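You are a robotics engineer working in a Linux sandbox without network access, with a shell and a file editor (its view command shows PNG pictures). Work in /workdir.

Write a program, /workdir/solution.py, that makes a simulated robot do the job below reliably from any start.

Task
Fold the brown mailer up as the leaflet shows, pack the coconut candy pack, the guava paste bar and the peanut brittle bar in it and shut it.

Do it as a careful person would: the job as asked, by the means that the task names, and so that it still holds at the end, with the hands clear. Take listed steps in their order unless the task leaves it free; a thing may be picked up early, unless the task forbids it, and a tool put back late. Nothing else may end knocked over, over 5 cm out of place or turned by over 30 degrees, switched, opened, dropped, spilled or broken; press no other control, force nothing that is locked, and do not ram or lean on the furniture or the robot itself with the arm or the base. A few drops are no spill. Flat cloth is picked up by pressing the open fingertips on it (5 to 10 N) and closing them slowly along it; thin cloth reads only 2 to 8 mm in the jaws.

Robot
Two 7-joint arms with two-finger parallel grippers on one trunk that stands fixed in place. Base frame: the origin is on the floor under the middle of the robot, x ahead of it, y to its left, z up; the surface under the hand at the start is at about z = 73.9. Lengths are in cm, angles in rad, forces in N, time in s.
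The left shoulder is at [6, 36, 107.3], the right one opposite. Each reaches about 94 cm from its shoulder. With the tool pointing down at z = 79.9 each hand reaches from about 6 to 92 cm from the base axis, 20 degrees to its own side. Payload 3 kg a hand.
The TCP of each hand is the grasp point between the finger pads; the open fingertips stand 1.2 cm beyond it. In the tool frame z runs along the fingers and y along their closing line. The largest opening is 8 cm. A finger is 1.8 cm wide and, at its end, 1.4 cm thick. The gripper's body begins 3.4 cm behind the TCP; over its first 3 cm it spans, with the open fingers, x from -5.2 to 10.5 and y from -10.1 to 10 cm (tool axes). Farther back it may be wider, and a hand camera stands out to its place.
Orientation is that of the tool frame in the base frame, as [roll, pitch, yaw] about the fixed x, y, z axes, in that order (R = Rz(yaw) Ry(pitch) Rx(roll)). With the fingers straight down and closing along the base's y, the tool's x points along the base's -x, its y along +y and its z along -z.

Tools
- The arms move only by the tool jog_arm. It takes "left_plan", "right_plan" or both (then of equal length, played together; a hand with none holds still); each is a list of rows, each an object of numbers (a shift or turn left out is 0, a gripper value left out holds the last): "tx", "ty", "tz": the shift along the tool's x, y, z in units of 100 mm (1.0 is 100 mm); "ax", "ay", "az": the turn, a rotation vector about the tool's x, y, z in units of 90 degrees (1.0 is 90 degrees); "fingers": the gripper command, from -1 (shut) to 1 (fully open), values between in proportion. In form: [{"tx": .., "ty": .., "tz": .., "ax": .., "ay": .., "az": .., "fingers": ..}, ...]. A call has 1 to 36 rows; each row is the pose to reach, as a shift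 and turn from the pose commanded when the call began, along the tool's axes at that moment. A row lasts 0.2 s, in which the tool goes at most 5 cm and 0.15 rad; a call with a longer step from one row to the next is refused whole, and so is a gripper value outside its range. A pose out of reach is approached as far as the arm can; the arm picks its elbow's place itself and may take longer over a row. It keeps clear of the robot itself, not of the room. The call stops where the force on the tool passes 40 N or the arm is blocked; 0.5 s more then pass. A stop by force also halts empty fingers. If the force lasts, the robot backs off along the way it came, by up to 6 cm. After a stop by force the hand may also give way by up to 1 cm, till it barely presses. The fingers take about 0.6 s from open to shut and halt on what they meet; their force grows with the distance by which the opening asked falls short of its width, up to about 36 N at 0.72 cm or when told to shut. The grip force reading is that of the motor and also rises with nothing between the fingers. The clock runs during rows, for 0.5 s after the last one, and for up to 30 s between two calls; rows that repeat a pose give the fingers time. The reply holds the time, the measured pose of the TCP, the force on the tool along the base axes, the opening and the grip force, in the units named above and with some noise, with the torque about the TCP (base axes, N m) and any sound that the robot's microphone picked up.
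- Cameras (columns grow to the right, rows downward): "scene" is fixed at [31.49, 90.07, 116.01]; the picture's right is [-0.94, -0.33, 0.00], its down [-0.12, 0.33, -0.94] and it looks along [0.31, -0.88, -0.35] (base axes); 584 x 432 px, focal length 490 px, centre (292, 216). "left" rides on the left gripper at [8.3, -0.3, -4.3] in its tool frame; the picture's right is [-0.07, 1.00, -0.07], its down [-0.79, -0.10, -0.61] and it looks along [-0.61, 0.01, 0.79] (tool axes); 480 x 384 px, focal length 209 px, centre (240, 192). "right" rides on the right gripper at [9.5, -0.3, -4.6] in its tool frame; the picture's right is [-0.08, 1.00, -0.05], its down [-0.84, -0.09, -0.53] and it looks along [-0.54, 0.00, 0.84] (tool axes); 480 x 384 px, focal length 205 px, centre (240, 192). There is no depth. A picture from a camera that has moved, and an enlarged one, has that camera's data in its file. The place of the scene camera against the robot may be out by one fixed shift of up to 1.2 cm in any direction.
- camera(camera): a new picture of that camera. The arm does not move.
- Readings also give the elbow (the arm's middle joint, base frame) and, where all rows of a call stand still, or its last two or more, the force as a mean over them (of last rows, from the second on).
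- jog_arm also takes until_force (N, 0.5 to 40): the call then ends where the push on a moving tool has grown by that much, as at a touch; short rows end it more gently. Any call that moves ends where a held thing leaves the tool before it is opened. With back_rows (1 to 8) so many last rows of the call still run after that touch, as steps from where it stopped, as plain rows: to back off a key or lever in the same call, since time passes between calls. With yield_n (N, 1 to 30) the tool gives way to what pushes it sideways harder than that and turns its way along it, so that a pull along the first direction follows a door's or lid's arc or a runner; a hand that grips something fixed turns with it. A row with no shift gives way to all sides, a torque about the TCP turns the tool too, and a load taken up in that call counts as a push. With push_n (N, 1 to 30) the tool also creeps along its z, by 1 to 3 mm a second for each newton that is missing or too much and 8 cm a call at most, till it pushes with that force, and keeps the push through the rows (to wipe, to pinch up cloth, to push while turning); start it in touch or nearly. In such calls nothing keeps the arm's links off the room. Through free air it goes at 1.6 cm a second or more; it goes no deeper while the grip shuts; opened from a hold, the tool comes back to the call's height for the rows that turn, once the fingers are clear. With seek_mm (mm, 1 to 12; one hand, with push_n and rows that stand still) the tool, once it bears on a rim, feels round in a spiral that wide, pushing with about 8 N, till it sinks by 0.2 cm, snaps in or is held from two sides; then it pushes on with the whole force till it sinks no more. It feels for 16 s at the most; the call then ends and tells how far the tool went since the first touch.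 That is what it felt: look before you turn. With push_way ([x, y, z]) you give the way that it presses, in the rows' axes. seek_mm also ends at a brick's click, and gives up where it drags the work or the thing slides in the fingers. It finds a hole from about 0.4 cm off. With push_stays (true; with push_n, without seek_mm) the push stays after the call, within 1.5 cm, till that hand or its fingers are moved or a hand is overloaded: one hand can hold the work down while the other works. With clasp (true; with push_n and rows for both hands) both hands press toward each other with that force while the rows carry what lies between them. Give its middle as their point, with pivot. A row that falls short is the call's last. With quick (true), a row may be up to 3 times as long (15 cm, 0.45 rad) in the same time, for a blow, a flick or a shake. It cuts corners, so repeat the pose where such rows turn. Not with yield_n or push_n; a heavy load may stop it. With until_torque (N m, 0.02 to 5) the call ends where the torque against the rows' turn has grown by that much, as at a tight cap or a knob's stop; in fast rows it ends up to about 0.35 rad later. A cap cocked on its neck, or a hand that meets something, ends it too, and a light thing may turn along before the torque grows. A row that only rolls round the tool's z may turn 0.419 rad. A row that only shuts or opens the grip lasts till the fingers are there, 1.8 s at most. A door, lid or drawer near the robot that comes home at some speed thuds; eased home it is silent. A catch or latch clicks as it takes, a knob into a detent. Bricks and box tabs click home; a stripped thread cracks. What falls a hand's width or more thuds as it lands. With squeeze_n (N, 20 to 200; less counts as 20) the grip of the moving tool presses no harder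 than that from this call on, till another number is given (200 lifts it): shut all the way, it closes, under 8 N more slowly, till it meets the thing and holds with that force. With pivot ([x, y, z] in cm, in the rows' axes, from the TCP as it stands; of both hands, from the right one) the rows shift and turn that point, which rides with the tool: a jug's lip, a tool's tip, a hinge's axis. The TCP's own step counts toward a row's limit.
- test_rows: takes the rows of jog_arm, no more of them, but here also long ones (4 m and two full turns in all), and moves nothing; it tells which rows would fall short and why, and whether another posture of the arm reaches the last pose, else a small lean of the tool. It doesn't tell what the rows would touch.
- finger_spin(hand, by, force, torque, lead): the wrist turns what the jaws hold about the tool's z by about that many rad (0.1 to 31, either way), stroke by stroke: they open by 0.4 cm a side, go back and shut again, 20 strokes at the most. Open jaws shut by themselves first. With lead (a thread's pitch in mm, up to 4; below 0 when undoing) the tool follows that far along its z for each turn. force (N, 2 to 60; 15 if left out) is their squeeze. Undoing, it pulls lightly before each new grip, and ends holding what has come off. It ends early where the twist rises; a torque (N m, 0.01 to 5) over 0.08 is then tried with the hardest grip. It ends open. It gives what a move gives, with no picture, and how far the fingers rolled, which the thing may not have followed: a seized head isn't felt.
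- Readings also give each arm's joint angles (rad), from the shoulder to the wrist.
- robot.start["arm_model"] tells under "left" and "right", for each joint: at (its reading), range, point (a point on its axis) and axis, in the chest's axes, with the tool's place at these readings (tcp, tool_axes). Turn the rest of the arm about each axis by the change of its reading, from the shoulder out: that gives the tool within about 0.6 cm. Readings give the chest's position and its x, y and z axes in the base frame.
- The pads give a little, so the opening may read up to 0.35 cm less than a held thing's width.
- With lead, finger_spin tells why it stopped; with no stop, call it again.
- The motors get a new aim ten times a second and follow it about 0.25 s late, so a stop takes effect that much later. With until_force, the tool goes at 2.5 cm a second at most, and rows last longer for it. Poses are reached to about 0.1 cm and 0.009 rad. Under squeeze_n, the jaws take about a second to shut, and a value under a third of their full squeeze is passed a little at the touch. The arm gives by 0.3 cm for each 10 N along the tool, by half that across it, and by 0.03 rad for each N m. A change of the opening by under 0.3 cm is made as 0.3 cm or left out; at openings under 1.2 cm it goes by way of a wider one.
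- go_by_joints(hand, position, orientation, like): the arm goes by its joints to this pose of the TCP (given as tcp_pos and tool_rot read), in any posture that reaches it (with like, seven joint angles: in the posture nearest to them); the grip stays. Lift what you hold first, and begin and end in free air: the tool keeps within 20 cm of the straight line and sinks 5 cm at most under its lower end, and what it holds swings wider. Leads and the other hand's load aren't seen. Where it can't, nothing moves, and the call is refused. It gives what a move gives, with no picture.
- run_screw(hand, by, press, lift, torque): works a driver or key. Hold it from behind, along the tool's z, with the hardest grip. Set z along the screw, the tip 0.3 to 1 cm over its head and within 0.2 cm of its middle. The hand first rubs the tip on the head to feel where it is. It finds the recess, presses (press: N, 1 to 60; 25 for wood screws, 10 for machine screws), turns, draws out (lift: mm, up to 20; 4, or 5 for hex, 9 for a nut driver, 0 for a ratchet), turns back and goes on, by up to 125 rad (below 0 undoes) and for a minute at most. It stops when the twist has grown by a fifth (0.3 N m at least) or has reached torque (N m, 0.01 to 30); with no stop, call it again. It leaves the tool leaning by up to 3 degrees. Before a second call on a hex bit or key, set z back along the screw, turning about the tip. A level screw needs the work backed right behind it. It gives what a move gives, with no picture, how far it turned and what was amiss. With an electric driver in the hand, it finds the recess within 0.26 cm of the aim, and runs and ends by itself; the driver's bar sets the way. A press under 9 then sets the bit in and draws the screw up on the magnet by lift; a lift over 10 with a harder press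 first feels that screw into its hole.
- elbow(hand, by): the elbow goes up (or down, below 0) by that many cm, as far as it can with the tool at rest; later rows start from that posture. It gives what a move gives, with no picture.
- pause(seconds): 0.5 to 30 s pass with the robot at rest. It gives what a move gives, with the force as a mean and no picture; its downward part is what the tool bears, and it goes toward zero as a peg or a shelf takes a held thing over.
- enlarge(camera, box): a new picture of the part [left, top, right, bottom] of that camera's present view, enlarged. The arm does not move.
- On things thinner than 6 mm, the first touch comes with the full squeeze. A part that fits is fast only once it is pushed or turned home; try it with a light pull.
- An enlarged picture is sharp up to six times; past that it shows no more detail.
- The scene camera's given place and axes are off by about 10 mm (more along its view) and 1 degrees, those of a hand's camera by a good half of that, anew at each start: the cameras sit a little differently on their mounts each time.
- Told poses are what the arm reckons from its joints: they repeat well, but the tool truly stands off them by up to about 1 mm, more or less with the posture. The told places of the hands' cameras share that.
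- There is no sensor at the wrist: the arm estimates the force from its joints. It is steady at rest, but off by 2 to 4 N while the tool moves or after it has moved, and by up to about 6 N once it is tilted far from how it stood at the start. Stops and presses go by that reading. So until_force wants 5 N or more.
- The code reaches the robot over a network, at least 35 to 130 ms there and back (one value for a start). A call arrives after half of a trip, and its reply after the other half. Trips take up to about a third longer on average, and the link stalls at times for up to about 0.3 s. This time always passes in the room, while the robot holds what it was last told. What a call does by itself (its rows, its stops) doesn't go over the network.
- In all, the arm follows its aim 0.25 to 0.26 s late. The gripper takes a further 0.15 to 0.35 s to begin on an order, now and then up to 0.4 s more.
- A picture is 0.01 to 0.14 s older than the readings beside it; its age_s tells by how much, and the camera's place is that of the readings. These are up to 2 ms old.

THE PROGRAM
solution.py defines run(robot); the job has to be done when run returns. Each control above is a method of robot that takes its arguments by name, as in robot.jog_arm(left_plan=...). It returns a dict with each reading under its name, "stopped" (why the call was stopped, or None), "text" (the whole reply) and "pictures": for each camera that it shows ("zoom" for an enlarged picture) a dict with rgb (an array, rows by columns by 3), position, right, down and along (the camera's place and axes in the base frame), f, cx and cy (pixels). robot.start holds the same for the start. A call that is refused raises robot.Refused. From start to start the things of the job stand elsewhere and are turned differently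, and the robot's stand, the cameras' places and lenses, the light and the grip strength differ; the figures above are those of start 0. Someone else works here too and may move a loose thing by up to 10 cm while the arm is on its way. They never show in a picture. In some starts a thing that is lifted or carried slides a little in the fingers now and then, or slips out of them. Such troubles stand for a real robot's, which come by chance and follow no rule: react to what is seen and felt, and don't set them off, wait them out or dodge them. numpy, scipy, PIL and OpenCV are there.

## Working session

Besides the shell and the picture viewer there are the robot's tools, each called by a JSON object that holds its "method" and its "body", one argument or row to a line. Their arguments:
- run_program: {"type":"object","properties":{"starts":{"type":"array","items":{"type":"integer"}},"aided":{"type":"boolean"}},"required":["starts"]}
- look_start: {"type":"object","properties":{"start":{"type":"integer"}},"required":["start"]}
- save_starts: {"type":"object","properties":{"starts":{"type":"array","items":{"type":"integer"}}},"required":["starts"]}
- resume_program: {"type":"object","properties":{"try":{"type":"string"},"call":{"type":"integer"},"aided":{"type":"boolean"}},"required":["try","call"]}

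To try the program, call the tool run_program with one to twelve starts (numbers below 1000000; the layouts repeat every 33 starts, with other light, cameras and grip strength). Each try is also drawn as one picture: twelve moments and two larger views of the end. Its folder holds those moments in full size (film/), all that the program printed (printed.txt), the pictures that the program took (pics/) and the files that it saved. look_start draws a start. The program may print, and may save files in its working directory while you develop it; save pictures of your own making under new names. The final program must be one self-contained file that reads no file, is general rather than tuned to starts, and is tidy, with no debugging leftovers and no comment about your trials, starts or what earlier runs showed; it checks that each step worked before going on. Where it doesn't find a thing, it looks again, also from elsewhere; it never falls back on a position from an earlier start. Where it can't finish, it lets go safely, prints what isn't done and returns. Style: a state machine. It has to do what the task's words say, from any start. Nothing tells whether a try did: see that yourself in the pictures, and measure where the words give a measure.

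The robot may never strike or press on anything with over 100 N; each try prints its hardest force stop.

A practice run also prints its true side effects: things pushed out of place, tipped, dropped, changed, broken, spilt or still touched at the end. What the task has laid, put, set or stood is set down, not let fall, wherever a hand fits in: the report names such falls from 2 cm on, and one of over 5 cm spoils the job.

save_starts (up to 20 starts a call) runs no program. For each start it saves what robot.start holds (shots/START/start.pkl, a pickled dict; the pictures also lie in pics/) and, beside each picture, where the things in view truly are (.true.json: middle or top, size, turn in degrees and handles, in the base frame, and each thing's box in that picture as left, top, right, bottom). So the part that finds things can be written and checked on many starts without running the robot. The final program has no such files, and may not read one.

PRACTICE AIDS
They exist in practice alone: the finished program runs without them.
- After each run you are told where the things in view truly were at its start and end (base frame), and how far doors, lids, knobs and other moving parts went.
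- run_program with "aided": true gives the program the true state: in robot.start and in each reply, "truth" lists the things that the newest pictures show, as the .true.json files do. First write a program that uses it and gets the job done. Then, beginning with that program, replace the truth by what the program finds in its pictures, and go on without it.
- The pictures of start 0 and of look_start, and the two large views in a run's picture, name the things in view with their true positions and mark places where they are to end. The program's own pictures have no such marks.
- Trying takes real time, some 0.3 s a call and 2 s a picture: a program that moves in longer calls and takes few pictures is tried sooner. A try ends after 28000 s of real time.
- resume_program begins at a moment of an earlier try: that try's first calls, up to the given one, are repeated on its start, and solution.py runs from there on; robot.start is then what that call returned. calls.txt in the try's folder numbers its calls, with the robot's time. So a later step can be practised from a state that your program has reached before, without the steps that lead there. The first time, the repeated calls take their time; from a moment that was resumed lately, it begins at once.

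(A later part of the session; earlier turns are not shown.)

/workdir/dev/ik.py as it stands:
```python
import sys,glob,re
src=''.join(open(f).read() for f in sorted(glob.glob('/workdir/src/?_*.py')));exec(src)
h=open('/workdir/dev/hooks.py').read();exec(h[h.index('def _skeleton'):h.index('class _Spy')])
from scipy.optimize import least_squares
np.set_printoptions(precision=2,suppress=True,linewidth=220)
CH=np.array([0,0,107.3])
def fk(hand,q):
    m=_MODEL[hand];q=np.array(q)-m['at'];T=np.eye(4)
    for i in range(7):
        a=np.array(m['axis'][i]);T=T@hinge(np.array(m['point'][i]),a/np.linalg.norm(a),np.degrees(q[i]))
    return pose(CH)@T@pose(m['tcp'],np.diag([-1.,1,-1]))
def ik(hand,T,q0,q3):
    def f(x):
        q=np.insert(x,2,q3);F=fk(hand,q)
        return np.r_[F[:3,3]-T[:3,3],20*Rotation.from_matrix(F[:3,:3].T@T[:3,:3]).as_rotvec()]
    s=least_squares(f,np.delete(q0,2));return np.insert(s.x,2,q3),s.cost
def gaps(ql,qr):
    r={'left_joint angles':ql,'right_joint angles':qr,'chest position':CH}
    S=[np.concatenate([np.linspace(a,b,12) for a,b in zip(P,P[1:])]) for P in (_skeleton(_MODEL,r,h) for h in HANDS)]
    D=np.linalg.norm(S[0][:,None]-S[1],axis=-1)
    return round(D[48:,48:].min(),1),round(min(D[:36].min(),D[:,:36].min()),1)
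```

{"method": "run_program", "body": {
  "starts": [80,74,96,72],
  "aided": true
}}

```text
start 80: the program ran to its end; ended at 601 s after 289 calls; force stops 1, the hardest at 40 N; side effects: none; picture: runs/115_start80/film.png
truly, at the start (base frame, cm): brown mailer middle [57.0, -20.9, 73.4], turned -26.0 degrees; coconut candy pack middle [46.6, -54.4, 74.1]; brown mailer inside top [57.2, -20.5, 73.5], turned -26.0 degrees; guava paste bar middle [30.6, 34.8, 74.1], turned -108.0 degrees; peanut brittle bar middle [58.1, -44.5, 74.1], turned -99.0 degrees; brown mailer left front ear middle [42.2, -24.1, 73.4], turned to -0.0 degrees (shut 90.0, open 0.0); brown mailer left lid wing middle [54.7, 0.8, 73.4], turned to 0.0 degrees (shut 90.0, open 0.0); brown mailer front wall middle [53.0, -29.4, 73.4], turned to 0.0 degrees (shut 90.0, open 0.0); brown mailer left back ear middle [50.2, -7.4, 73.4], turned to 0.0 degrees (shut 90.0, open 0.0); brown mailer left inner wall middle [37.5, -11.5, 73.4], turned to 0.0 degrees (shut 90.0, open 0.0); brown mailer left wall top middle [41.1, -13.3, 73.4], turned to 0.0 degrees (shut 90.0, open 0.0); brown mailer left outer wall middle [44.8, -15.0, 73.4], turned to -0.0 degrees (shut 90.0, open 0.0); brown mailer right front ear middle [63.9, -34.5, 73.4], turned to -0.0 degrees (shut 90.0, open 0.0); brown mailer lid middle [65.1, -4.1, 73.4], turned to -0.0 degrees (shut 90.0, open 0.0); brown mailer back wall middle [61.1, -12.4, 73.4], turned to -0.0 degrees (shut 90.0, open 0.0); brown mailer tuck flap middle [68.9, 3.9, 73.4], turned to -0.0 degrees (shut 90.0, open 0.0)
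truly, at the end (base frame, cm): brown mailer middle [41.3, -1.8, 73.4], turned -79.0 degrees; coconut candy pack middle [41.7, -3.1, 74.4]; brown mailer inside top [41.7, -1.7, 73.5], turned -79.0 degrees; guava paste bar middle [31.3, 31.5, 74.1], turned -108.0 degrees; peanut brittle bar middle [58.1, -44.5, 74.1], turned -99.0 degrees; brown mailer right lid wing middle [53.4, -11.0, 84.3], turned to 0.7 degrees (shut 90.0, open 0.0); brown mailer right wall top middle [43.2, -11.1, 80.9], turned to 88.8 degrees (shut 90.0, open 0.0); brown mailer right outer wall middle [43.2, -11.4, 77.2], turned to 89.6 degrees (shut 90.0, open 0.0); brown mailer left lid wing middle [48.9, 11.5, 84.3], turned to 0.6 degrees (shut 90.0, open 0.0); brown mailer left wall top middle [39.4, 7.6, 80.9], turned to 88.8 degrees (shut 90.0, open 0.0); brown mailer tuck flap middle [55.0, 1.0, 91.0], turned to 59.2 degrees (shut 90.0, open 0.0); brown mailer lid middle [51.2, 0.3, 84.3], turned to -50.7 degrees (shut 90.0, open 0.0); brown mailer left outer wall middle [39.3, 7.9, 77.2], turned to 89.6 degrees (shut 90.0, open 0.0); brown mailer left inner wall middle [39.5, 7.2, 77.2], turned to 90.6 degrees (shut 90.0, open 0.0); brown mailer left back ear middle [42.5, 8.2, 77.1], turned to 89.5 degrees (shut 90.0, open 0.0); brown mailer front wall middle [35.7, -2.9, 77.1], turned to 89.0 degrees (shut 90.0, open 0.0)
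truly, parts that move: brown mailer left front ear turns from 90 (shut) to 0 (open) degrees: -0 at the start, -0 to 150.4 on the way, 89.5 at the end; brown mailer left lid wing turns from 90 (shut) to 0 (open) degrees: 0 at the start, 0 to 0.9 on the way, 0.6 at the end; brown mailer front wall turns from 90 (shut) to 0 (open) degrees: 0 at the start, -43 to 90.6 on the way, 89 at the end; brown mailer left back ear turns from 90 (shut) to 0 (open) degrees: 0 at the start, -71.4 to 154.3 on the way, 89.5 at the end; brown mailer left inner wall turns from 90 (shut) to 0 (open) degrees: 0 at the start, 0 to 104.5 on the way, 90.6 at the end; brown mailer left wall top turns from 90 (shut) to 0 (open) degrees: 0 at the start, 0 to 99.6 on the way, 88.8 at the end; brown mailer left outer wall turns from 90 (shut) to 0 (open) degrees: -0 at the start, -1.6 to 90.3 on the way, 89.6 at the end; brown mailer right front ear turns from 90 (shut) to 0 (open) degrees: -0 at the start, -0 to 148.6 on the way, 89.5 at the end
fold_wall: stopped in row 27 (left hand): the force on the tool passed its limit at 40 N (the readings are from after the stop); the commanded pose is now the measured one
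pack_sweet: left hand out of reach, approached as far as the arm can: row 1 (row 1: the arm would meet the robot's body; short by 1.9 cm and 0.0 rad)
pack_sweet: left hand out of reach, approached as far as the arm can: row 1 (row 1: the arm would meet the robot's body; short by 2.6 cm and 0.0 rad)
pack_sweet: left hand out of reach, approached as far as the arm can: row 1 (row 1: the arm would meet the robot's body; short by 2.8 cm and 0.0 rad)
pack_sweet: left hand out of reach, approached as far as the arm can: row 1 (row 1: the arm would meet the robot's body; short by 2.7 cm and 0.0 rad)
Not done: guava paste bar, peanut brittle bar, left wing, right wing, lid.

start 74: the program ran to its end; ended at 815 s after 394 calls; force stops 2, the hardest at 40 N; side effects: none; picture: runs/115_start74/film.png
truly, at the start (base frame, cm): brown mailer middle [47.9, -10.7, 74.4], turned -99.0 degrees; coconut candy pack middle [54.1, -42.0, 75.1]; brown mailer inside top [48.3, -10.8, 74.5], turned -99.0 degrees; guava paste bar middle [35.3, -52.3, 75.1], turned 55.0 degrees; peanut brittle bar middle [39.0, 17.7, 75.1], turned 71.0 degrees; brown mailer left lid wing middle [68.1, -2.4, 74.4], turned to 0.0 degrees (shut 90.0, open 0.0); brown mailer left back ear middle [58.9, -0.4, 74.4], turned to 0.0 degrees (shut 90.0, open 0.0); leaflet middle [78.1, 26.1, 87.5], turned -86.0 degrees; brown mailer left wall top middle [50.7, 6.7, 74.4], turned to 0.0 degrees (shut 90.0, open 0.0); brown mailer lid middle [66.3, -13.7, 74.4], turned to -0.0 degrees (shut 90.0, open 0.0); brown mailer left outer wall middle [50.1, 2.7, 74.4], turned to -0.0 degrees (shut 90.0, open 0.0); brown mailer left inner wall middle [51.4, 10.7, 74.4], turned to 0.0 degrees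 (shut 90.0, open 0.0); brown mailer back wall middle [57.2, -12.2, 74.4], turned to -0.0 degrees (shut 90.0, open 0.0); brown mailer tuck flap middle [75.0, -15.2, 74.4], turned to -0.0 degrees (shut 90.0, open 0.0); brown mailer right inner wall middle [44.4, -32.2, 74.4], turned to 0.0 degrees (shut 90.0, open 0.0); brown mailer right wall top middle [45.0, -28.2, 74.4], turned to 0.0 degrees (shut 90.0, open 0.0)
truly, at the end (base frame, cm): brown mailer right wall top middle [42.7, -16.9, 81.9], turned to 88.1 degrees (shut 90.0, open 0.0); brown mailer left wall top middle [42.5, 2.1, 81.9], turned to 88.4 degrees (shut 90.0, open 0.0); brown mailer right outer wall middle [42.7, -17.3, 78.2], turned to 89.6 degrees (shut 90.0, open 0.0); brown mailer left lid wing middle [42.7, 1.0, 78.9], turned to 96.1 degrees (shut 90.0, open 0.0); brown mailer right inner wall middle [42.7, -16.5, 78.2], turned to 91.4 degrees (shut 90.0, open 0.0); brown mailer left outer wall middle [42.5, 2.5, 78.2], turned to 89.6 degrees (shut 90.0, open 0.0); brown mailer left inner wall middle [42.5, 1.7, 78.2], turned to 91.1 degrees (shut 90.0, open 0.0); brown mailer lid middle [42.6, -7.4, 81.7], turned to 91.4 degrees (shut 90.0, open 0.0); brown mailer front wall middle [36.9, -7.5, 78.1], turned to 89.3 degrees (shut 90.0, open 0.0); brown mailer back wall middle [48.2, -7.3, 78.2], turned to 91.0 degrees (shut 90.0, open 0.0)
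truly, parts that move: brown mailer left lid wing turns from 90 (shut) to 0 (open) degrees: 0 at the start, 0 to 167.1 on the way, 96.1 at the end; brown mailer left back ear turns from 90 (shut) to 0 (open) degrees: 0 at the start, -72.4 to 157.3 on the way, 89.5 at the end; brown mailer left wall top turns from 90 (shut) to 0 (open) degrees: 0 at the start, 0 to 99.4 on the way, 88.4 at the end; brown mailer lid turns from 90 (shut) to 0 (open) degrees: -0 at the start, -84.2 to 91.4 on the way, 91.4 at the end; brown mailer left outer wall turns from 90 (shut) to 0 (open) degrees: -0 at the start, -1.8 to 90.3 on the way, 89.6 at the end; brown mailer left inner wall turns from 90 (shut) to 0 (open) degrees: 0 at the start, 0 to 101.3 on the way, 91.1 at the end; brown mailer back wall turns from 90 (shut) to 0 (open) degrees: -0 at the start, -0 to 160.7 on the way, 91 at the end; brown mailer tuck flap turns from 90 (shut) to 0 (open) degrees: -0 at the start, -0 to 114.2 on the way, 88.2 at the end
park_sweet: stopped in row 4 (left hand): the held thing left the tool; the commanded pose is now the measured one
The mailer is packed and shut.

start 96: the program ran to its end; ended at 526 s after 234 calls; force stops 2, the hardest at 51 N; side effects: none; picture: runs/115_start96/film.png
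truly, at the start (base frame, cm): brown mailer middle [43.8, 2.9, 75.0], turned -113.0 degrees; coconut candy pack middle [54.4, -29.3, 75.7]; brown mailer inside top [44.1, 2.8, 75.2], turned -113.0 degrees; guava paste bar middle [65.7, -31.4, 75.8], turned -128.0 degrees; peanut brittle bar middle [40.4, 38.6, 75.8], turned 136.0 degrees; brown mailer left inner wall middle [52.3, 22.9, 75.0], turned to 0.0 degrees (shut 90.0, open 0.0); brown mailer left wall top middle [50.7, 19.2, 75.0], turned to 0.0 degrees (shut 90.0, open 0.0); brown mailer left back ear middle [57.0, 10.3, 75.0], turned to 0.0 degrees (shut 90.0, open 0.0); brown mailer left outer wall middle [49.1, 15.4, 75.0], turned to -0.0 degrees (shut 90.0, open 0.0); leaflet middle [72.7, 40.2, 88.2], turned -60.0 degrees; brown mailer right lid wing middle [56.4, -14.9, 75.0], turned to 0.0 degrees (shut 90.0, open 0.0); brown mailer left lid wing middle [65.4, 6.2, 75.0], turned to 0.0 degrees (shut 90.0, open 0.0); brown mailer left front ear middle [40.0, 17.6, 75.0], turned to -0.0 degrees (shut 90.0, open 0.0); brown mailer right back ear middle [47.6, -11.8, 75.0], turned to 0.0 degrees (shut 90.0, open 0.0); brown mailer back wall middle [52.4, -0.8, 75.0], turned to -0.0 degrees (shut 90.0, open 0.0); brown mailer tuck flap middle [69.1, -7.9, 75.0], turned to -0.0 degrees (shut 90.0, open 0.0)
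truly, at the end (base frame, cm): brown mailer middle [40.0, -1.8, 75.0], turned -90.0 degrees; coconut candy pack middle [50.8, -39.3, 75.7]; brown mailer inside top [40.4, -1.9, 75.2], turned -90.0 degrees; guava paste bar middle [65.7, -31.4, 75.8], turned -128.0 degrees; peanut brittle bar middle [40.4, 38.6, 75.8], turned 136.0 degrees; brown mailer tuck flap middle [45.3, -1.9, 96.9], turned to 0.0 degrees (shut 90.0, open 0.0); brown mailer right lid wing middle [45.3, -13.4, 88.0], turned to 1.2 degrees (shut 90.0, open 0.0); brown mailer right wall top middle [40.0, -11.4, 82.6], turned to 89.3 degrees (shut 90.0, open 0.0); brown mailer left lid wing middle [45.5, 9.6, 88.0], turned to -1.0 degrees (shut 90.0, open 0.0); brown mailer lid middle [45.4, -1.9, 88.0], turned to -0.0 degrees (shut 90.0, open 0.0); brown mailer right inner wall middle [40.0, -11.0, 78.9], turned to 90.2 degrees (shut 90.0, open 0.0); brown mailer right outer wall middle [40.0, -11.7, 78.8], turned to 89.6 degrees (shut 90.0, open 0.0); brown mailer left inner wall middle [40.1, 10.7, 84.0], turned to 77.6 degrees (shut 90.0, open 0.0); brown mailer front wall middle [34.3, -1.8, 78.8], turned to 89.5 degrees (shut 90.0, open 0.0); brown mailer left wall top middle [40.1, 13.1, 81.0], turned to 5.8 degrees (shut 90.0, open 0.0); brown mailer back wall middle [45.6, -1.9, 78.8], turned to 91.0 degrees (shut 90.0, open 0.0)
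truly, parts that move: brown mailer left inner wall turns from 90 (shut) to 0 (open) degrees: 0 at the start, 0 to 134 on the way, 77.6 at the end; brown mailer left wall top turns from 90 (shut) to 0 (open) degrees: 0 at the start, -26 to 86.3 on the way, 5.8 at the end; brown mailer left back ear turns from 90 (shut) to 0 (open) degrees: 0 at the start, -75.1 to 154.3 on the way, 90.3 at the end; brown mailer left outer wall turns from 90 (shut) to 0 (open) degrees: -0 at the start, -1.7 to 90.3 on the way, 71.7 at the end; brown mailer right lid wing turns from 90 (shut) to 0 (open) degrees: 0 at the start, 0 to 1.3 on the way, 1.2 at the end; brown mailer left lid wing turns from 90 (shut) to 0 (open) degrees: 0 at the start, -1 to 1.3 on the way, -1 at the end; brown mailer left front ear turns from 90 (shut) to 0 (open) degrees: -0 at the start, -0 to 151.5 on the way, 88.2 at the end; brown mailer right back ear turns from 90 (shut) to 0 (open) degrees: 0 at the start, -75.1 to 153.9 on the way, 89.5 at the end
fold_wall: left hand out of reach, approached as far as the arm can: row 1 (row 1: the arm would meet the other arm; short by 0.7 cm and 0.105 rad)
fold_wall: the left side wall did not close round its ears
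fold_wall: stopped in row 1 (left hand): the force on the tool passed its limit at 51 N (the readings are from after the stop); the commanded pose is now the measured one
fold_wall: stopped in row 8 (left hand): the force on the tool passed its limit at 50 N (the readings are from after the stop); the commanded pose is now the measured one
Not done: left wall, coconut candy pack, guava paste bar, peanut brittle bar, left wing, right wing, lid.

start 72: the program ran to its end; ended at 850 s after 406 calls; force stops 4, the hardest at 58 N; side effects: none; picture: runs/115_start72/film.png
truly, at the start (base frame, cm): brown mailer middle [41.4, -2.8, 74.3], turned -110.0 degrees; coconut candy pack middle [46.5, 42.3, 75.0]; brown mailer inside top [41.8, -3.0, 74.5], turned -110.0 degrees; guava paste bar middle [44.9, -30.5, 75.0], turned -99.0 degrees; peanut brittle bar middle [66.4, -28.1, 75.0], turned 175.0 degrees; brown mailer left wall top middle [47.5, 13.8, 74.3], turned to 0.0 degrees (shut 90.0, open 0.0); brown mailer left inner wall middle [48.9, 17.5, 74.3], turned to 0.0 degrees (shut 90.0, open 0.0); brown mailer left outer wall middle [46.1, 9.9, 74.3], turned to -0.0 degrees (shut 90.0, open 0.0); brown mailer left back ear middle [54.2, 5.2, 74.3], turned to 0.0 degrees (shut 90.0, open 0.0); brown mailer left front ear middle [36.9, 11.7, 74.3], turned to -0.0 degrees (shut 90.0, open 0.0); brown mailer left lid wing middle [62.8, 1.5, 74.3], turned to 0.0 degrees (shut 90.0, open 0.0); brown mailer back wall middle [50.2, -6.1, 74.3], turned to -0.0 degrees (shut 90.0, open 0.0); brown mailer right lid wing middle [54.8, -20.0, 74.3], turned to 0.0 degrees (shut 90.0, open 0.0); brown mailer front wall middle [32.6, 0.4, 74.3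], turned to 0.0 degrees (shut 90.0, open 0.0); leaflet middle [80.6, 20.7, 87.4], turned -89.0 degrees; brown mailer lid middle [58.9, -9.3, 74.3], turned to -0.0 degrees (shut 90.0, open 0.0)
truly, at the end (base frame, cm): brown mailer right wall top middle [38.2, -11.1, 81.8], turned to 89.9 degrees (shut 90.0, open 0.0); brown mailer right inner wall middle [38.2, -10.7, 78.1], turned to 89.6 degrees (shut 90.0, open 0.0); brown mailer lid middle [38.2, -1.6, 81.6], turned to 91.1 degrees (shut 90.0, open 0.0); brown mailer front wall middle [32.5, -1.6, 78.0], turned to 89.3 degrees (shut 90.0, open 0.0); brown mailer back wall middle [43.8, -1.6, 78.1], turned to 91.0 degrees (shut 90.0, open 0.0); brown mailer left wall top middle [38.1, 7.9, 81.8], turned to 90.0 degrees (shut 90.0, open 0.0); brown mailer left lid wing middle [38.3, 6.8, 78.9], turned to 97.0 degrees (shut 90.0, open 0.0); brown mailer left inner wall middle [38.1, 7.5, 78.1], turned to 89.5 degrees (shut 90.0, open 0.0); brown mailer left outer wall middle [38.1, 8.3, 78.1], turned to 89.6 degrees (shut 90.0, open 0.0)
truly, parts that move: brown mailer left wall top turns from 90 (shut) to 0 (open) degrees: 0 at the start, 0 to 99.5 on the way, 90 at the end; brown mailer left inner wall turns from 90 (shut) to 0 (open) degrees: 0 at the start, 0 to 99.7 on the way, 89.5 at the end; brown mailer left outer wall turns from 90 (shut) to 0 (open) degrees: -0 at the start, -1.7 to 90.3 on the way, 89.6 at the end; brown mailer left back ear turns from 90 (shut) to 0 (open) degrees: 0 at the start, -72.7 to 151.7 on the way, 89.5 at the end; brown mailer left front ear turns from 90 (shut) to 0 (open) degrees: -0 at the start, -0 to 149.5 on the way, 89.5 at the end; brown mailer left lid wing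 turns from 90 (shut) to 0 (open) degrees: 0 at the start, 0 to 165.4 on the way, 97 at the end; brown mailer back wall turns from 90 (shut) to 0 (open) degrees: -0 at the start, -0 to 160.6 on the way, 91 at the end; brown mailer right lid wing turns from 90 (shut) to 0 (open) degrees: 0 at the start, 0 to 164.4 on the way, 96.6 at the end
feel_table: stopped in row 2 (left hand): the force on the tool passed its limit at 42 N (the readings are from after the stop); the commanded pose is now the measured one
crease_back: stopped in row 5 (left hand): the force on the tool passed its limit at 52 N (the readings are from after the stop); the commanded pose is now the measured one
crease_back: stopped in row 5 (left hand): the force on the tool passed its limit at 58 N (the readings are from after the stop); the commanded pose is now the measured one
The mailer is packed and shut.
```

```bash
cd /workdir && bash dev/brief.sh 4
```

```text
== /workdir/runs/115_start72/
survey#0 feel_table#10 
   ! 15 feel_table {'stopped': 'stopped in row 2 (left hand): the force on the tool passed its limit at 42 N (the readings are from after the stop); the commanded pose is now the measured one'}
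   TROUBLE 15 feel_table>touch_down>lift>go stopped in row 2 (left hand): the force on the tool passed its limit at 42 N (the readings are from after the stop); the commanded pose is now the measured one
 recover#15 survey#18 feel_table#34 plan_slide#48 park_sweet#52 plan_slide#65 slide_blank#69 lift_front#77 
   ! 84 lift_front {'stopped': 'stopped in row 17 (right hand): the force on the tool passed its limit at 40 N (the readings are from after the stop); the commanded pose is now the measured one'}
 draw_to_work#94 fold_back#101 (b60|BW61) crease_back#109 
   ! 112 crease_back {'stopped': 'stopped in row 5 (left hand): the force on the tool passed its limit at 52 N (the readings are from after the stop); the commanded pose is now the measured one'}
   TROUBLE 112 crease_back>go>move stopped in row 5 (left hand): the force on the tool passed its limit at 52 N (the readings are from after the stop); the commanded pose is now the measured one FW=72
 recover#112 crease_back#118 (b62) 
   ! 123 crease_back {'stopped': 'stopped in row 5 (left hand): the force on the tool passed its limit at 58 N (the readings are from after the stop); the commanded pose is now the measured one'}
   TROUBLE 123 crease_back>go>move stopped in row 5 (left hand): the force on the tool passed its limit at 58 N (the readings are from after the stop); the commanded pose is now the measured one FW=70
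 recover#123 crease_back#127 (b64) (b101 f46|LBE-41 lid2 RBE-41) take_front#143{press_flat:20,crease_back:33,let_go:20,look:20} resume#162 fold_ears#162 (b92 lfe0 lbe-41) (b89 lfe88 lbe84|BW90 LFE87 lid-0) fold_ears#178 (b89 rfe-1 rbe-41|LBE85) (b88 rfe86 rbe90|RFE86) fold_wall#199 
   ! 210 roll_wall {'stopped': 'stopped in row 1 (right hand): the held thing left the tool; the commanded pose is now the measured one'}
 click (b87 rw88|BW88 RFE90) fold_wall#221 (b87 lw2|RBE90 RIW90 ROW90 RWT90) 
   ! 239 roll_wall {'stopped': 'stopped in row 1 (left hand): the held thing left the tool; the commanded pose is now the measured one'}
 click (b88 lw89|LFE90) tip_lid_back#250 (l-49|BW90 LIW90 LWT90) pack_sweet#260 (l-49|LBE90 LOW90 lid-49 TF60) (l-53|lid-52) pack_sweet#281 (l-52) (l-52) pack_sweet#300 (l-52) (l-52) take_front#320 resume#323 fold_wing#323 (l-52 lw3) (l-51 lw97|LLW97) fold_wing#343 (l-53 rw4) (l-52 rw97) lower_lid#368 (l-51|RLW97) (l-51) (l24|lid22) tuck_in#386 (l91 t87|lid91) get_clear#403 
PRINT The mailer is packed and shut.
work [ 38  -2 -90] [ 34.98  -3.5  -90.  ] left
 END#406 t850 real1612
== /workdir/runs/115_start74/
survey#0 
   fit#10l 1158 1.00 [-0.36 0.35 0.2 0.0] -> [-0.28 0.03 -0.2 0.3] |  off0.14,0.004
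 feel_table#10 plan_slide#26 
   fit#30l 364 0.99 [-0.28 -0.15 -0.0 0.0] -> [-0.28 0.00 -0.0 0.3] |
 park_sweet#30 plan_slide#43 
   fit#47l 366 0.99 [-0.28 -0.15 -0.0 0.0] -> [-0.26 0.02 -0.0 0.3] |
 park_sweet#47 
   ! 56 pick {'stopped': 'stopped in row 4 (left hand): the held thing left the tool; the commanded pose is now the measured one'}
   TROUBLE 56 park_sweet>pick>lift>go stopped in row 4 (left hand): the held thing left the tool; the commanded pose is now the measured one
 recover#56 plan_slide#59 
   fit#63l 356 0.99 [-0.28 -0.15 -0.0 0.0] -> [-0.27 -0.01 -0.0 0.3] |
 park_sweet#63 plan_slide#76 
   fit#80l 346 0.94 [-0.36 0.35 -0.0 0.0] -> [-0.32 0.16 -0.0 0.3] |
 slide_blank#80 lift_front#88 
   ! 101 pinch {'stopped': 'stopped in row 1 (right hand): the force on the tool passed its limit at 40 N (the readings are from after the stop); the commanded pose is now the measured one'}
 draw_to_work#105 fold_back#110 (b61|BW60) crease_back#118 (b98 f46|LBE-37 lid2 RBE-37) take_front#132{press_flat:19,crease_back:30,let_go:20,look:20} resume#149 fold_ears#149 
   fit#151l 151 0.86 [-0.25 0.13 -0.0 -0.2] -> [-0.27 -0.27 -0.0 -0.5] back=91 l front ear=-0 l back ear=-37 |
   fit#165l 159 0.85 [-0.24 -0.23 -0.0 -0.4] -> [-0.32 -0.21 -0.0 -0.3] back=87 l front ear=86 l back ear=92 | BW=88 LFE=86 lid=-0
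 fold_ears#165 (b87 rfe0 rbe-36|LBE93 LOW0) (b89 rfe88 rbe92|BW90 RFE88) fold_wall#186 click (b88 rw90|BW88 RFE90 RWT89) fold_wall#208 
   fit#215l 127 0.76 [-0.05 0.14 -0.0 -0.5] -> [-0.21 -0.28 -0.0 -0.4] back=88 l wall=-1 | RBE=90 RIW=91 ROW=90
   ! 226 roll_wall {'stopped': 'stopped in row 1 (left hand): the held thing left the tool; the commanded pose is now the measured one'}
 click (b89 lw89|LWT89) tip_lid_back#237 (l-48|LFE90 LIW91) pack_sweet#247 (l-46|lid-48 TF60) (l-50|lid-50) pack_sweet#268 (l-49) 
   fit#281l 145 0.91 [-0.18 0.05 -0.0 0.1] -> [-0.24 -0.26 -0.0 -0.4] |
 (l-50) pack_sweet#287 (l-51) (l-51) take_front#306 (l-50) resume#311 fold_wing#311 (l-50 lw2) (l-49 lw96|BW90 FW90 LLW97) fold_wing#331 (l-48 rw2) (l-48 rw96) lower_lid#356 (l-47|lid-48 RLW97) (l-48) (l24|lid22) tuck_in#374 
   ! 381 tuck_in {'stopped': 'stopped in row 12 (right hand): the force on the tool passed its limit at 40 N (the readings are from after the stop); the commanded pose is now the measured one'}
 (l91 t90|lid91) get_clear#393 
PRINT The mailer is packed and shut.
work [ 42  -8 -90] [ 39.78  -7.5  -90.  ] left
 END#394 t815 real1582
== /workdir/runs/115_start80/
survey#0 feel_table#10 plan_slide#24 slide_blank#28 lift_front#36 draw_to_work#51 fold_back#57 (b60|BW60) crease_back#65 (b98 f46|LBE-37 lid2 RBE-37) take_front#79{press_flat:19,crease_back:32,let_go:20,look:19} resume#95 fold_ears#95 (b91 lfe-0 lbe-36) (b89 lfe86 lbe90|BW90 LFE87 lid-0) fold_ears#111 (b89 rfe0 rbe-37|LBE90) (b87 rfe86 rbe90|BW89 RFE86) fold_wall#132 
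   ! 143 roll_wall {'stopped': 'stopped in row 1 (right hand): the held thing left the tool; the commanded pose is now the measured one'}
 click (b87 rw90|RWT89) fold_wall#155 (b87 lw0|RBE90 RFE90 RIW90 ROW90) 
   ! 163 raise_wall {'stopped': 'stopped in row 27 (left hand): the force on the tool passed its limit at 40 N (the readings are from after the stop); the commanded pose is now the measured one'}
   TROUBLE 163 fold_wall>raise_wall>approach>go stopped in row 27 (left hand): the force on the tool passed its limit at 40 N (the readings are from after the stop); the commanded pose is now the measured one
 recover#163 
   ! 165 withdraw {'left hand out of reach, approached as far as the arm can': 'row 11 (row 11: joint 4 at its end (1 is at the shoulder); short by 0.6 cm and 0.0 rad)'}
   ! 166 withdraw {'left hand out of reach, approached as far as the arm can': 'row 1 (row 1: joint 4 at its end (1 is at the shoulder); short by 0.9 cm and 0.0 rad)'}
   ! 167 withdraw {'left hand out of reach, approached as far as the arm can': 'row 1 (row 1: joint 4 at its end (1 is at the shoulder); short by 0.9 cm and 0.0 rad)'}
   ! 168 withdraw {'left hand out of reach, approached as far as the arm can': 'row 1 (row 1: joint 1, 4 at its end (1 is at the shoulder); short by 0.7 cm and 0.0 rad)'}
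   ! 169 recover {'left hand out of reach, approached as far as the arm can': 'row 1 (row 1: joint 1, 4 at its end (1 is at the shoulder); short by 4.1 cm and 0.0 rad)'}
   ! 170 recover {'left hand out of reach, approached as far as the arm can': 'row 1 (row 1: joint 1, 4 at its end (1 is at the shoulder); short by 4.0 cm and 0.0 rad)'}
   ! 171 recover {'left hand out of reach, approached as far as the arm can': 'row 1 (row 1: joint 1, 4 at its end (1 is at the shoulder); short by 3.9 cm and 0.0 rad)'}
   ! 172 recover {'left hand out of reach, approached as far as the arm can': 'row 1 (row 1: joint 1, 4 at its end (1 is at the shoulder); short by 3.8 cm and 0.0 rad)'}
 fold_wall#175 (b87 lw2) click (b88 lw89|LFE90) tip_lid_back#199 (l-47|LIW91 LWT89) pack_sweet#209 (l-45|lid-48 TF59) (l-49|lid-51) pack_sweet#230 (l-52) 
   ! 236 pick {'left hand out of reach, approached as far as the arm can': "row 2 (row 2: the arm would meet the robot's body; short by 1.2 cm and 0.0 rad)"}
   ! 237 pick {'left hand out of reach, approached as far as the arm can': "row 1 (row 1: the arm would meet the robot's body; short by 1.9 cm and 0.0 rad)"}
   ! 238 pick {'left hand out of reach, approached as far as the arm can': "row 1 (row 1: the arm would meet the robot's body; short by 1.9 cm and 0.0 rad)"}
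   ! 239 pick {'left hand out of reach, approached as far as the arm can': "row 1 (row 1: the arm would meet the robot's body; short by 1.9 cm and 0.0 rad)"}
   TROUBLE 239 pack_sweet>lay_in>pick>go left hand out of reach, approached as far as the arm can: row 1 (row 1: the arm would meet the robot's body; short by 1.9 cm and 0.0 rad)
 recover#239 pack_sweet#247 (l-52) 
   ! 253 pick {'left hand out of reach, approached as far as the arm can': "row 3 (row 3: the arm would meet the robot's body; short by 2.6 cm and 0.0 rad)"}
   ! 254 pick {'left hand out of reach, approached as far as the arm can': "row 1 (row 1: the arm would meet the robot's body; short by 2.6 cm and 0.0 rad)"}
   ! 255 pick {'left hand out of reach, approached as far as the arm can': "row 1 (row 1: the arm would meet the robot's body; short by 2.6 cm and 0.0 rad)"}
   ! 256 pick {'left hand out of reach, approached as far as the arm can': "row 1 (row 1: the arm would meet the robot's body; short by 2.6 cm and 0.0 rad)"}
   TROUBLE 256 pack_sweet>lay_in>pick>go left hand out of reach, approached as far as the arm can: row 1 (row 1: the arm would meet the robot's body; short by 2.6 cm and 0.0 rad)
 recover#256 pack_sweet#262 (l-51) 
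   ! 268 pick {'left hand out of reach, approached as far as the arm can': "row 2 (row 2: the arm would meet the robot's body; short by 0.4 cm and 0.0 rad)"}
   ! 269 pick {'left hand out of reach, approached as far as the arm can': "row 1 (row 1: the arm would meet the robot's body; short by 3.0 cm and 0.0 rad)"}
   ! 270 pick {'left hand out of reach, approached as far as the arm can': "row 1 (row 1: the arm would meet the robot's body; short by 2.8 cm and 0.0 rad)"}
   ! 271 pick {'left hand out of reach, approached as far as the arm can': "row 1 (row 1: the arm would meet the robot's body; short by 2.8 cm and 0.0 rad)"}
   TROUBLE 271 pack_sweet>lay_in>pick>go left hand out of reach, approached as far as the arm can: row 1 (row 1: the arm would meet the robot's body; short by 2.8 cm and 0.0 rad)
 recover#271 pack_sweet#277 (l-52) 
   ! 283 pick {'left hand out of reach, approached as far as the arm can': "row 3 (row 3: the arm would meet the robot's body; short by 2.8 cm and 0.0 rad)"}
   ! 284 pick {'left hand out of reach, approached as far as the arm can': "row 1 (row 1: the arm would meet the robot's body; short by 2.7 cm and 0.0 rad)"}
   ! 285 pick {'left hand out of reach, approached as far as the arm can': "row 1 (row 1: the arm would meet the robot's body; short by 2.7 cm and 0.0 rad)"}
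   ! 286 pick {'left hand out of reach, approached as far as the arm can': "row 1 (row 1: the arm would meet the robot's body; short by 2.7 cm and 0.0 rad)"}
   TROUBLE 286 pack_sweet>lay_in>pick>go left hand out of reach, approached as far as the arm can: row 1 (row 1: the arm would meet the robot's body; short by 2.7 cm and 0.0 rad)
 give_up#286 
work [ 41  -2 -78] [ 37.99  -3.22 -78.  ] right
 END#289 t601 real1053
== /workdir/runs/115_start96/
survey#0 feel_table#10 plan_slide#24 park_sweet#28 
   ! 36 pick {'stopped': 'stopped in row 4 (right hand): the held thing left the tool; the commanded pose is now the measured one'}
 plan_slide#42 slide_blank#46 lift_front#54 draw_to_work#69 fold_back#74 
   ! 76 fold_back {'left hand out of reach, approached as far as the arm can': 'row 13 (row 13: the arm would meet the other arm; short by 0.6 cm and 0.0 rad)'}
 (b60|BW60 LLW1 LOW0) crease_back#83 (b100 f43|LBE-40 lid2 RBE-40) take_front#97{press_flat:21,crease_back:33,let_go:18,look:16} resume#113 fold_ears#113 (b92 lfe6 lbe-40) (b89 lfe88 lbe90|BW91 LFE88 lid-0) fold_ears#129 (b89 rfe-0 rbe-39|LBE90) (b89 rfe86 rbe89|RFE88 RLW1) fold_wall#150 
   ! 161 roll_wall {'stopped': 'stopped in row 1 (right hand): the held thing left the tool; the commanded pose is now the measured one'}
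 click (b87 rw88|BW88 RFE90) fold_wall#172 (b87 lw0|RBE90 RIW90 ROW90 RWT89) 
   ! 184 raise_wall {'left hand out of reach, approached as far as the arm can': 'row 34 (row 34: the arm would meet the other arm; short by 0.6 cm and 0.087 rad)'}
   ! 185 raise_wall {'left hand out of reach, approached as far as the arm can': 'row 1 (row 1: the arm would meet the other arm; short by 0.7 cm and 0.105 rad)'}
   ! 186 raise_wall {'left hand out of reach, approached as far as the arm can': 'row 1 (row 1: the arm would meet the other arm; short by 0.7 cm and 0.105 rad)'}
   ! 187 raise_wall {'left hand out of reach, approached as far as the arm can': 'row 1 (row 1: the arm would meet the other arm; short by 0.7 cm and 0.105 rad)'}
   TROUBLE 187 fold_wall>raise_wall>go>move left hand out of reach, approached as far as the arm can: row 1 (row 1: the arm would meet the other arm; short by 0.7 cm and 0.105 rad) LFE=90 LIW=11 LOW=90 LWT=55
 recover#187 fold_wall#193 
   fit#195l 126 0.75 [-0.12 0.06 0.0 -0.1 t1] -> [0.58 -0.01 0.0 0.3 t1] back=88 l wall=52 | LIW=1
   TROUBLE 208 fold_wall>roll_wall the left side wall did not close round its ears FW=90 LBE=92 LFE=92 LIW=116 LOW=61 LWT=-1
 recover#208 fold_wall#212 
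   fit#214l 112 0.73 [0.61 -0.06 0.0 0.3 t1] -> [0.51 0.00 0.0 0.6 t1] back=88 l wall=52 | LIW=78
   ! 218 roll_wall {'stopped': 'stopped in row 1 (left hand): the force on the tool passed its limit at 51 N (the readings are from after the stop); the commanded pose is now the measured one'}
   TROUBLE 218 fold_wall>roll_wall>go>move stopped in row 1 (left hand): the force on the tool passed its limit at 51 N (the readings are from after the stop); the commanded pose is now the measured one LBE=112 LFE=89 LIW=132 LOW=
 recover#218{roll_wall:34} fold_wall#222 
   fit#224l 114 0.74 [0.33 -0.00 0.0 1.2] -> [0.70 0.02 0.0 0.7] back=91 l wall=53 | LIW=78 LLW=-1
   ! 227 roll_wall {'stopped': 'stopped in row 8 (left hand): the force on the tool passed its limit at 50 N (the readings are from after the stop); the commanded pose is now the measured one'}
   TROUBLE 227 fold_wall>roll_wall>go>move stopped in row 8 (left hand): the force on the tool passed its limit at 50 N (the readings are from after the stop); the commanded pose is now the measured one LBE=93 LIW=106 LOW=77 LWT=1
 give_up#227 
work [ 40  -2 -90] [ 38.85  -2.01 -82.  ] left
 END#234 t526 real1068
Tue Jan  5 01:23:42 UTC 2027
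```

```bash
cd /workdir && cat dev/det.sh dev/q.py dev/sw.py; bash dev/det.sh 155 176 115_start80; python3 dev/q.py 160 175 115_start80
```

```text
#!/bin/bash
# usage: det.sh from to [run]
d=${3:+/workdir/runs/$3}; d=${d:-$(ls -d /workdir/runs/*/ | sort -V | tail -1)}
awk -v a=$1 -v b=$2 '$1+0>=a && $1+0<=b' $d/detail.txt | sed 's/ g[0-9]*@[^ ]* q3:[^ ]*//; s/  */ /g; s/\[ /[/g; s/\. / /g' | cut -c1-150
import pickle,sys,glob,numpy as np
np.set_printoptions(precision=2,suppress=True,linewidth=200)
def stream(f):
    f=open(f,'rb')
    while True:
        try: yield pickle.load(f)
        except EOFError: return
def rundir(r=None):
    return sorted(glob.glob(f'/workdir/runs/{r or ""}*'))[-1]
if __name__=='__main__':
    a,b=int(sys.argv[1]),int(sys.argv[2])
    for n,fn,r,m in stream(rundir(sys.argv[3] if len(sys.argv)>3 else None)+'/readings.pkl'):
        if a<=n<=b: print(n,fn[:10],*[np.array(r[h+k]).round(d) for h in('left','right') for k,d in(('_joint angles',2),('_elbow',0))])
exec(open('/workdir/dev/ik.py').read())
import pickle
def load(run):
    f=open(glob.glob(f'/workdir/runs/{run}*/readings.pkl')[0],'rb');R={}
    while 1:
        try: n,fn,r,m=pickle.load(f);R[n]=(fn,r,m)
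        except EOFError: return R
def swing(r,h):
    P=_skeleton(_MODEL,r,h);S,E,W=P[0],P[2],P[3]
    a=np.cross(Z,W-S);a/=np.linalg.norm(a);return (E-S)@a*SIDE[h]
if __name__=='__main__':
  for run in sys.argv[1:]:
    last=None;o=[]
    for n,(fn,r,m) in load(run).items():
        s=np.array([swing(r,h) for h in HANDS]);g=gaps(r['left_joint angles'],r['right_joint angles'])[1]
        if last is None or abs(s-last).max()>5 or (g<21 and g<lg-1): o.append(f'{n}{fn[:9]}({s[0]:.0f},{s[1]:.0f}'+(f' g{g:.0f})' if g<24 else ')'));last=s
        lg=g
    print(run,' '.join(o))
156 pinch_rim lF[1 0 2] R[6.7 -5.6 5 ]F[0 0 0]w3.02 [0.07 -0.13 -0.0 0.3]
157 pinch lF[1 0 1] R[6.7 -5.6 5.1]F[0 0 0]w1.31 [0.07 -0.13 -0.0 0.3]
158 pinch lF[1 1 1] R[6.7 -5.7 5.1]F[1 -1 1]w0.29 [0.07 -0.07 -0.0 0.5]
159 let_go L[-6.6 -5.8 5.1]F[1 0 1]w2.99 rF[1 0 1] [0.10 0.06 -0.0 -0.2]
160 free L[-18.2 -7 15 ]F[2 0 0]w2.99 rF[-1 -1 0] [0.10 0.06 -0.0 -0.3]
161 look L[-18.2 -3.1 20.9]F[1 -2 -1]w7.98 rF[0 -1 0] [0.10 0.06 -0.0 -0.3]
163 raise_wall L[-27.6 -3.6 1.3]F[1 2 1]w1.0 rF[0 -2 0] [-0.02 -0.03 -0.0 -0.1]
164 let_go L[-27.6 -3.5 1.3]F[2 2 2]w3.02 rF[0 -1 0] [-0.00 -0.03 -0.0 -0.1]
165 withdraw L[-31.8 -3.6 9.2]F[1 2 2]w3.02 rF[0 -1 -1] [-0.10 -0.01 -0.0 -0.1]
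166 withdraw L[-31.8 -3.6 9.3]F[2 2 2]w3.02 rF[0 -1 0] [-0.04 -0.03 -0.0 -0.1]
167 withdraw L[-31.8 -3.5 9.4]F[1 1 2]w3.02 rF[1 -1 0] [-0.04 -0.02 -0.0 -0.0]
168 withdraw L[-31.7 -3.4 9.7]F[1 2 1]w3.02 rF[1 0 0] [-0.04 -0.02 -0.0 -0.0]
169 recover L[-31.8 -3.3 9.9]F[1 2 0]w3.02 rF[0 -1 0] [-0.04 -0.03 -0.0 -0.1]
170 recover L[-31.7 -3.2 10.1]F[2 2 0]w3.02 rF[1 0 0] [-0.04 -0.02 -0.0 -0.0]
171 recover L[-31.7 -3.1 10.3]F[1 2 -1]w3.02 rF[1 0 0] [-0.04 -0.02 -0.0 -0.0]
172 recover L[-31.7 -3 10.4]F[1 2 -1]w3.02 rF[1 0 0] [-0.04 -0.02 -0.0 -0.0]
173 recover lF[3 0 -1] rF[0 -1 0] [-0.04 -0.02 -0.0 -0.0]
174 recover L[-28 -3 24.1]F[2 -1 0]w3.02 rF[0 -2 1] [-0.04 -0.02 -0.0 -0.0]
175 lower_base lF[1 -1 0] R[6.6 -5.7 5.1]F[0 -1 1]w0.29 [-0.04 -0.02 -0.0 -0.0]
176 look L[-18 -3 21.]F[0 -2 0]w8.0 rF[0 -1 0] [-0.04 -0.04 -0.0 -0.1]
160 free [-1.47  0.59  1.97  2.88 -0.9   0.72  0.22] [ 15.  50. 135.] [ 1.64  0.42 -0.88  2.59  1.53  0.61 -2.38] [ 11. -18. 134.]
161 look [-1.57  0.71  2.1   2.78 -0.78  0.93  0.34] [ 13.  54. 134.] [ 1.64  0.42 -0.88  2.59  1.53  0.61 -2.38] [ 11. -18. 134.]
163 raise_wall [-2.08 -0.48  2.3   2.88  1.98  1.12  0.11] [ 21.  22. 133.] [ 1.63  0.42 -0.88  2.59  1.53  0.61 -2.38] [ 11. -18. 134.]
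164 let_go [-2.08 -0.48  2.3   2.88  1.98  1.12  0.11] [ 21.  22. 133.] [ 1.63  0.42 -0.88  2.59  1.53  0.61 -2.38] [ 11. -18. 134.]
165 withdraw [-2.35  0.17  2.26  3.03  1.42  0.65  0.34] [ 10.  41. 139.] [ 1.63  0.42 -0.88  2.59  1.53  0.61 -2.38] [ 11. -18. 134.]
166 withdraw [-2.46  0.16  2.37  3.03  1.43  0.67  0.34] [ 10.  40. 139.] [ 1.63  0.42 -0.88  2.59  1.53  0.61 -2.38] [ 11. -18. 134.]
167 withdraw [-2.58  0.15  2.5   3.03  1.44  0.69  0.34] [ 10.  39. 139.] [ 1.63  0.42 -0.88  2.59  1.53  0.61 -2.38] [ 11. -18. 134.]
168 withdraw [-2.86  0.14  2.78  3.04  1.44  0.73  0.35] [ 10.  38. 140.] [ 1.63  0.42 -0.88  2.59  1.53  0.61 -2.38] [ 11. -18. 134.]
169 recover [-2.86  0.15  2.78  3.04  1.43  0.73  0.36] [ 10.  38. 140.] [ 1.63  0.42 -0.88  2.59  1.53  0.61 -2.38] [ 11. -18. 134.]
170 recover [-2.86  0.16  2.78  3.03  1.42  0.72  0.37] [  9.  38. 140.] [ 1.63  0.42 -0.88  2.59  1.53  0.61 -2.38] [ 11. -18. 134.]
171 recover [-2.86  0.16  2.77  3.03  1.4   0.74  0.39] [  9.  38. 140.] [ 1.63  0.42 -0.88  2.59  1.53  0.61 -2.38] [ 11. -18. 134.]
172 recover [-2.86  0.17  2.77  3.03  1.39  0.74  0.4 ] [  9.  38. 140.] [ 1.63  0.42 -0.88  2.59  1.53  0.61 -2.38] [ 11. -18. 134.]
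173 recover [ 0.21 -0.61 -0.04  2.48 -0.02  1.28  0.19] [ -5.  39. 138.] [ 1.63  0.42 -0.88  2.59  1.53  0.61 -2.38] [ 11. -18. 134.]
174 recover [ 0.46 -0.73 -0.09  2.96 -0.08  0.91 -0.41] [ -7.  43. 136.] [ 1.63  0.42 -0.88  2.59  1.53  0.61 -2.38] [ 11. -18. 134.]
175 lower_base [ 0.46 -0.73 -0.09  2.96 -0.08  0.91 -0.41] [ -7.  43. 136.] [ 1.63  0.42 -0.88  2.59  1.53  0.61 -2.38] [ 11. -18. 134.]
```

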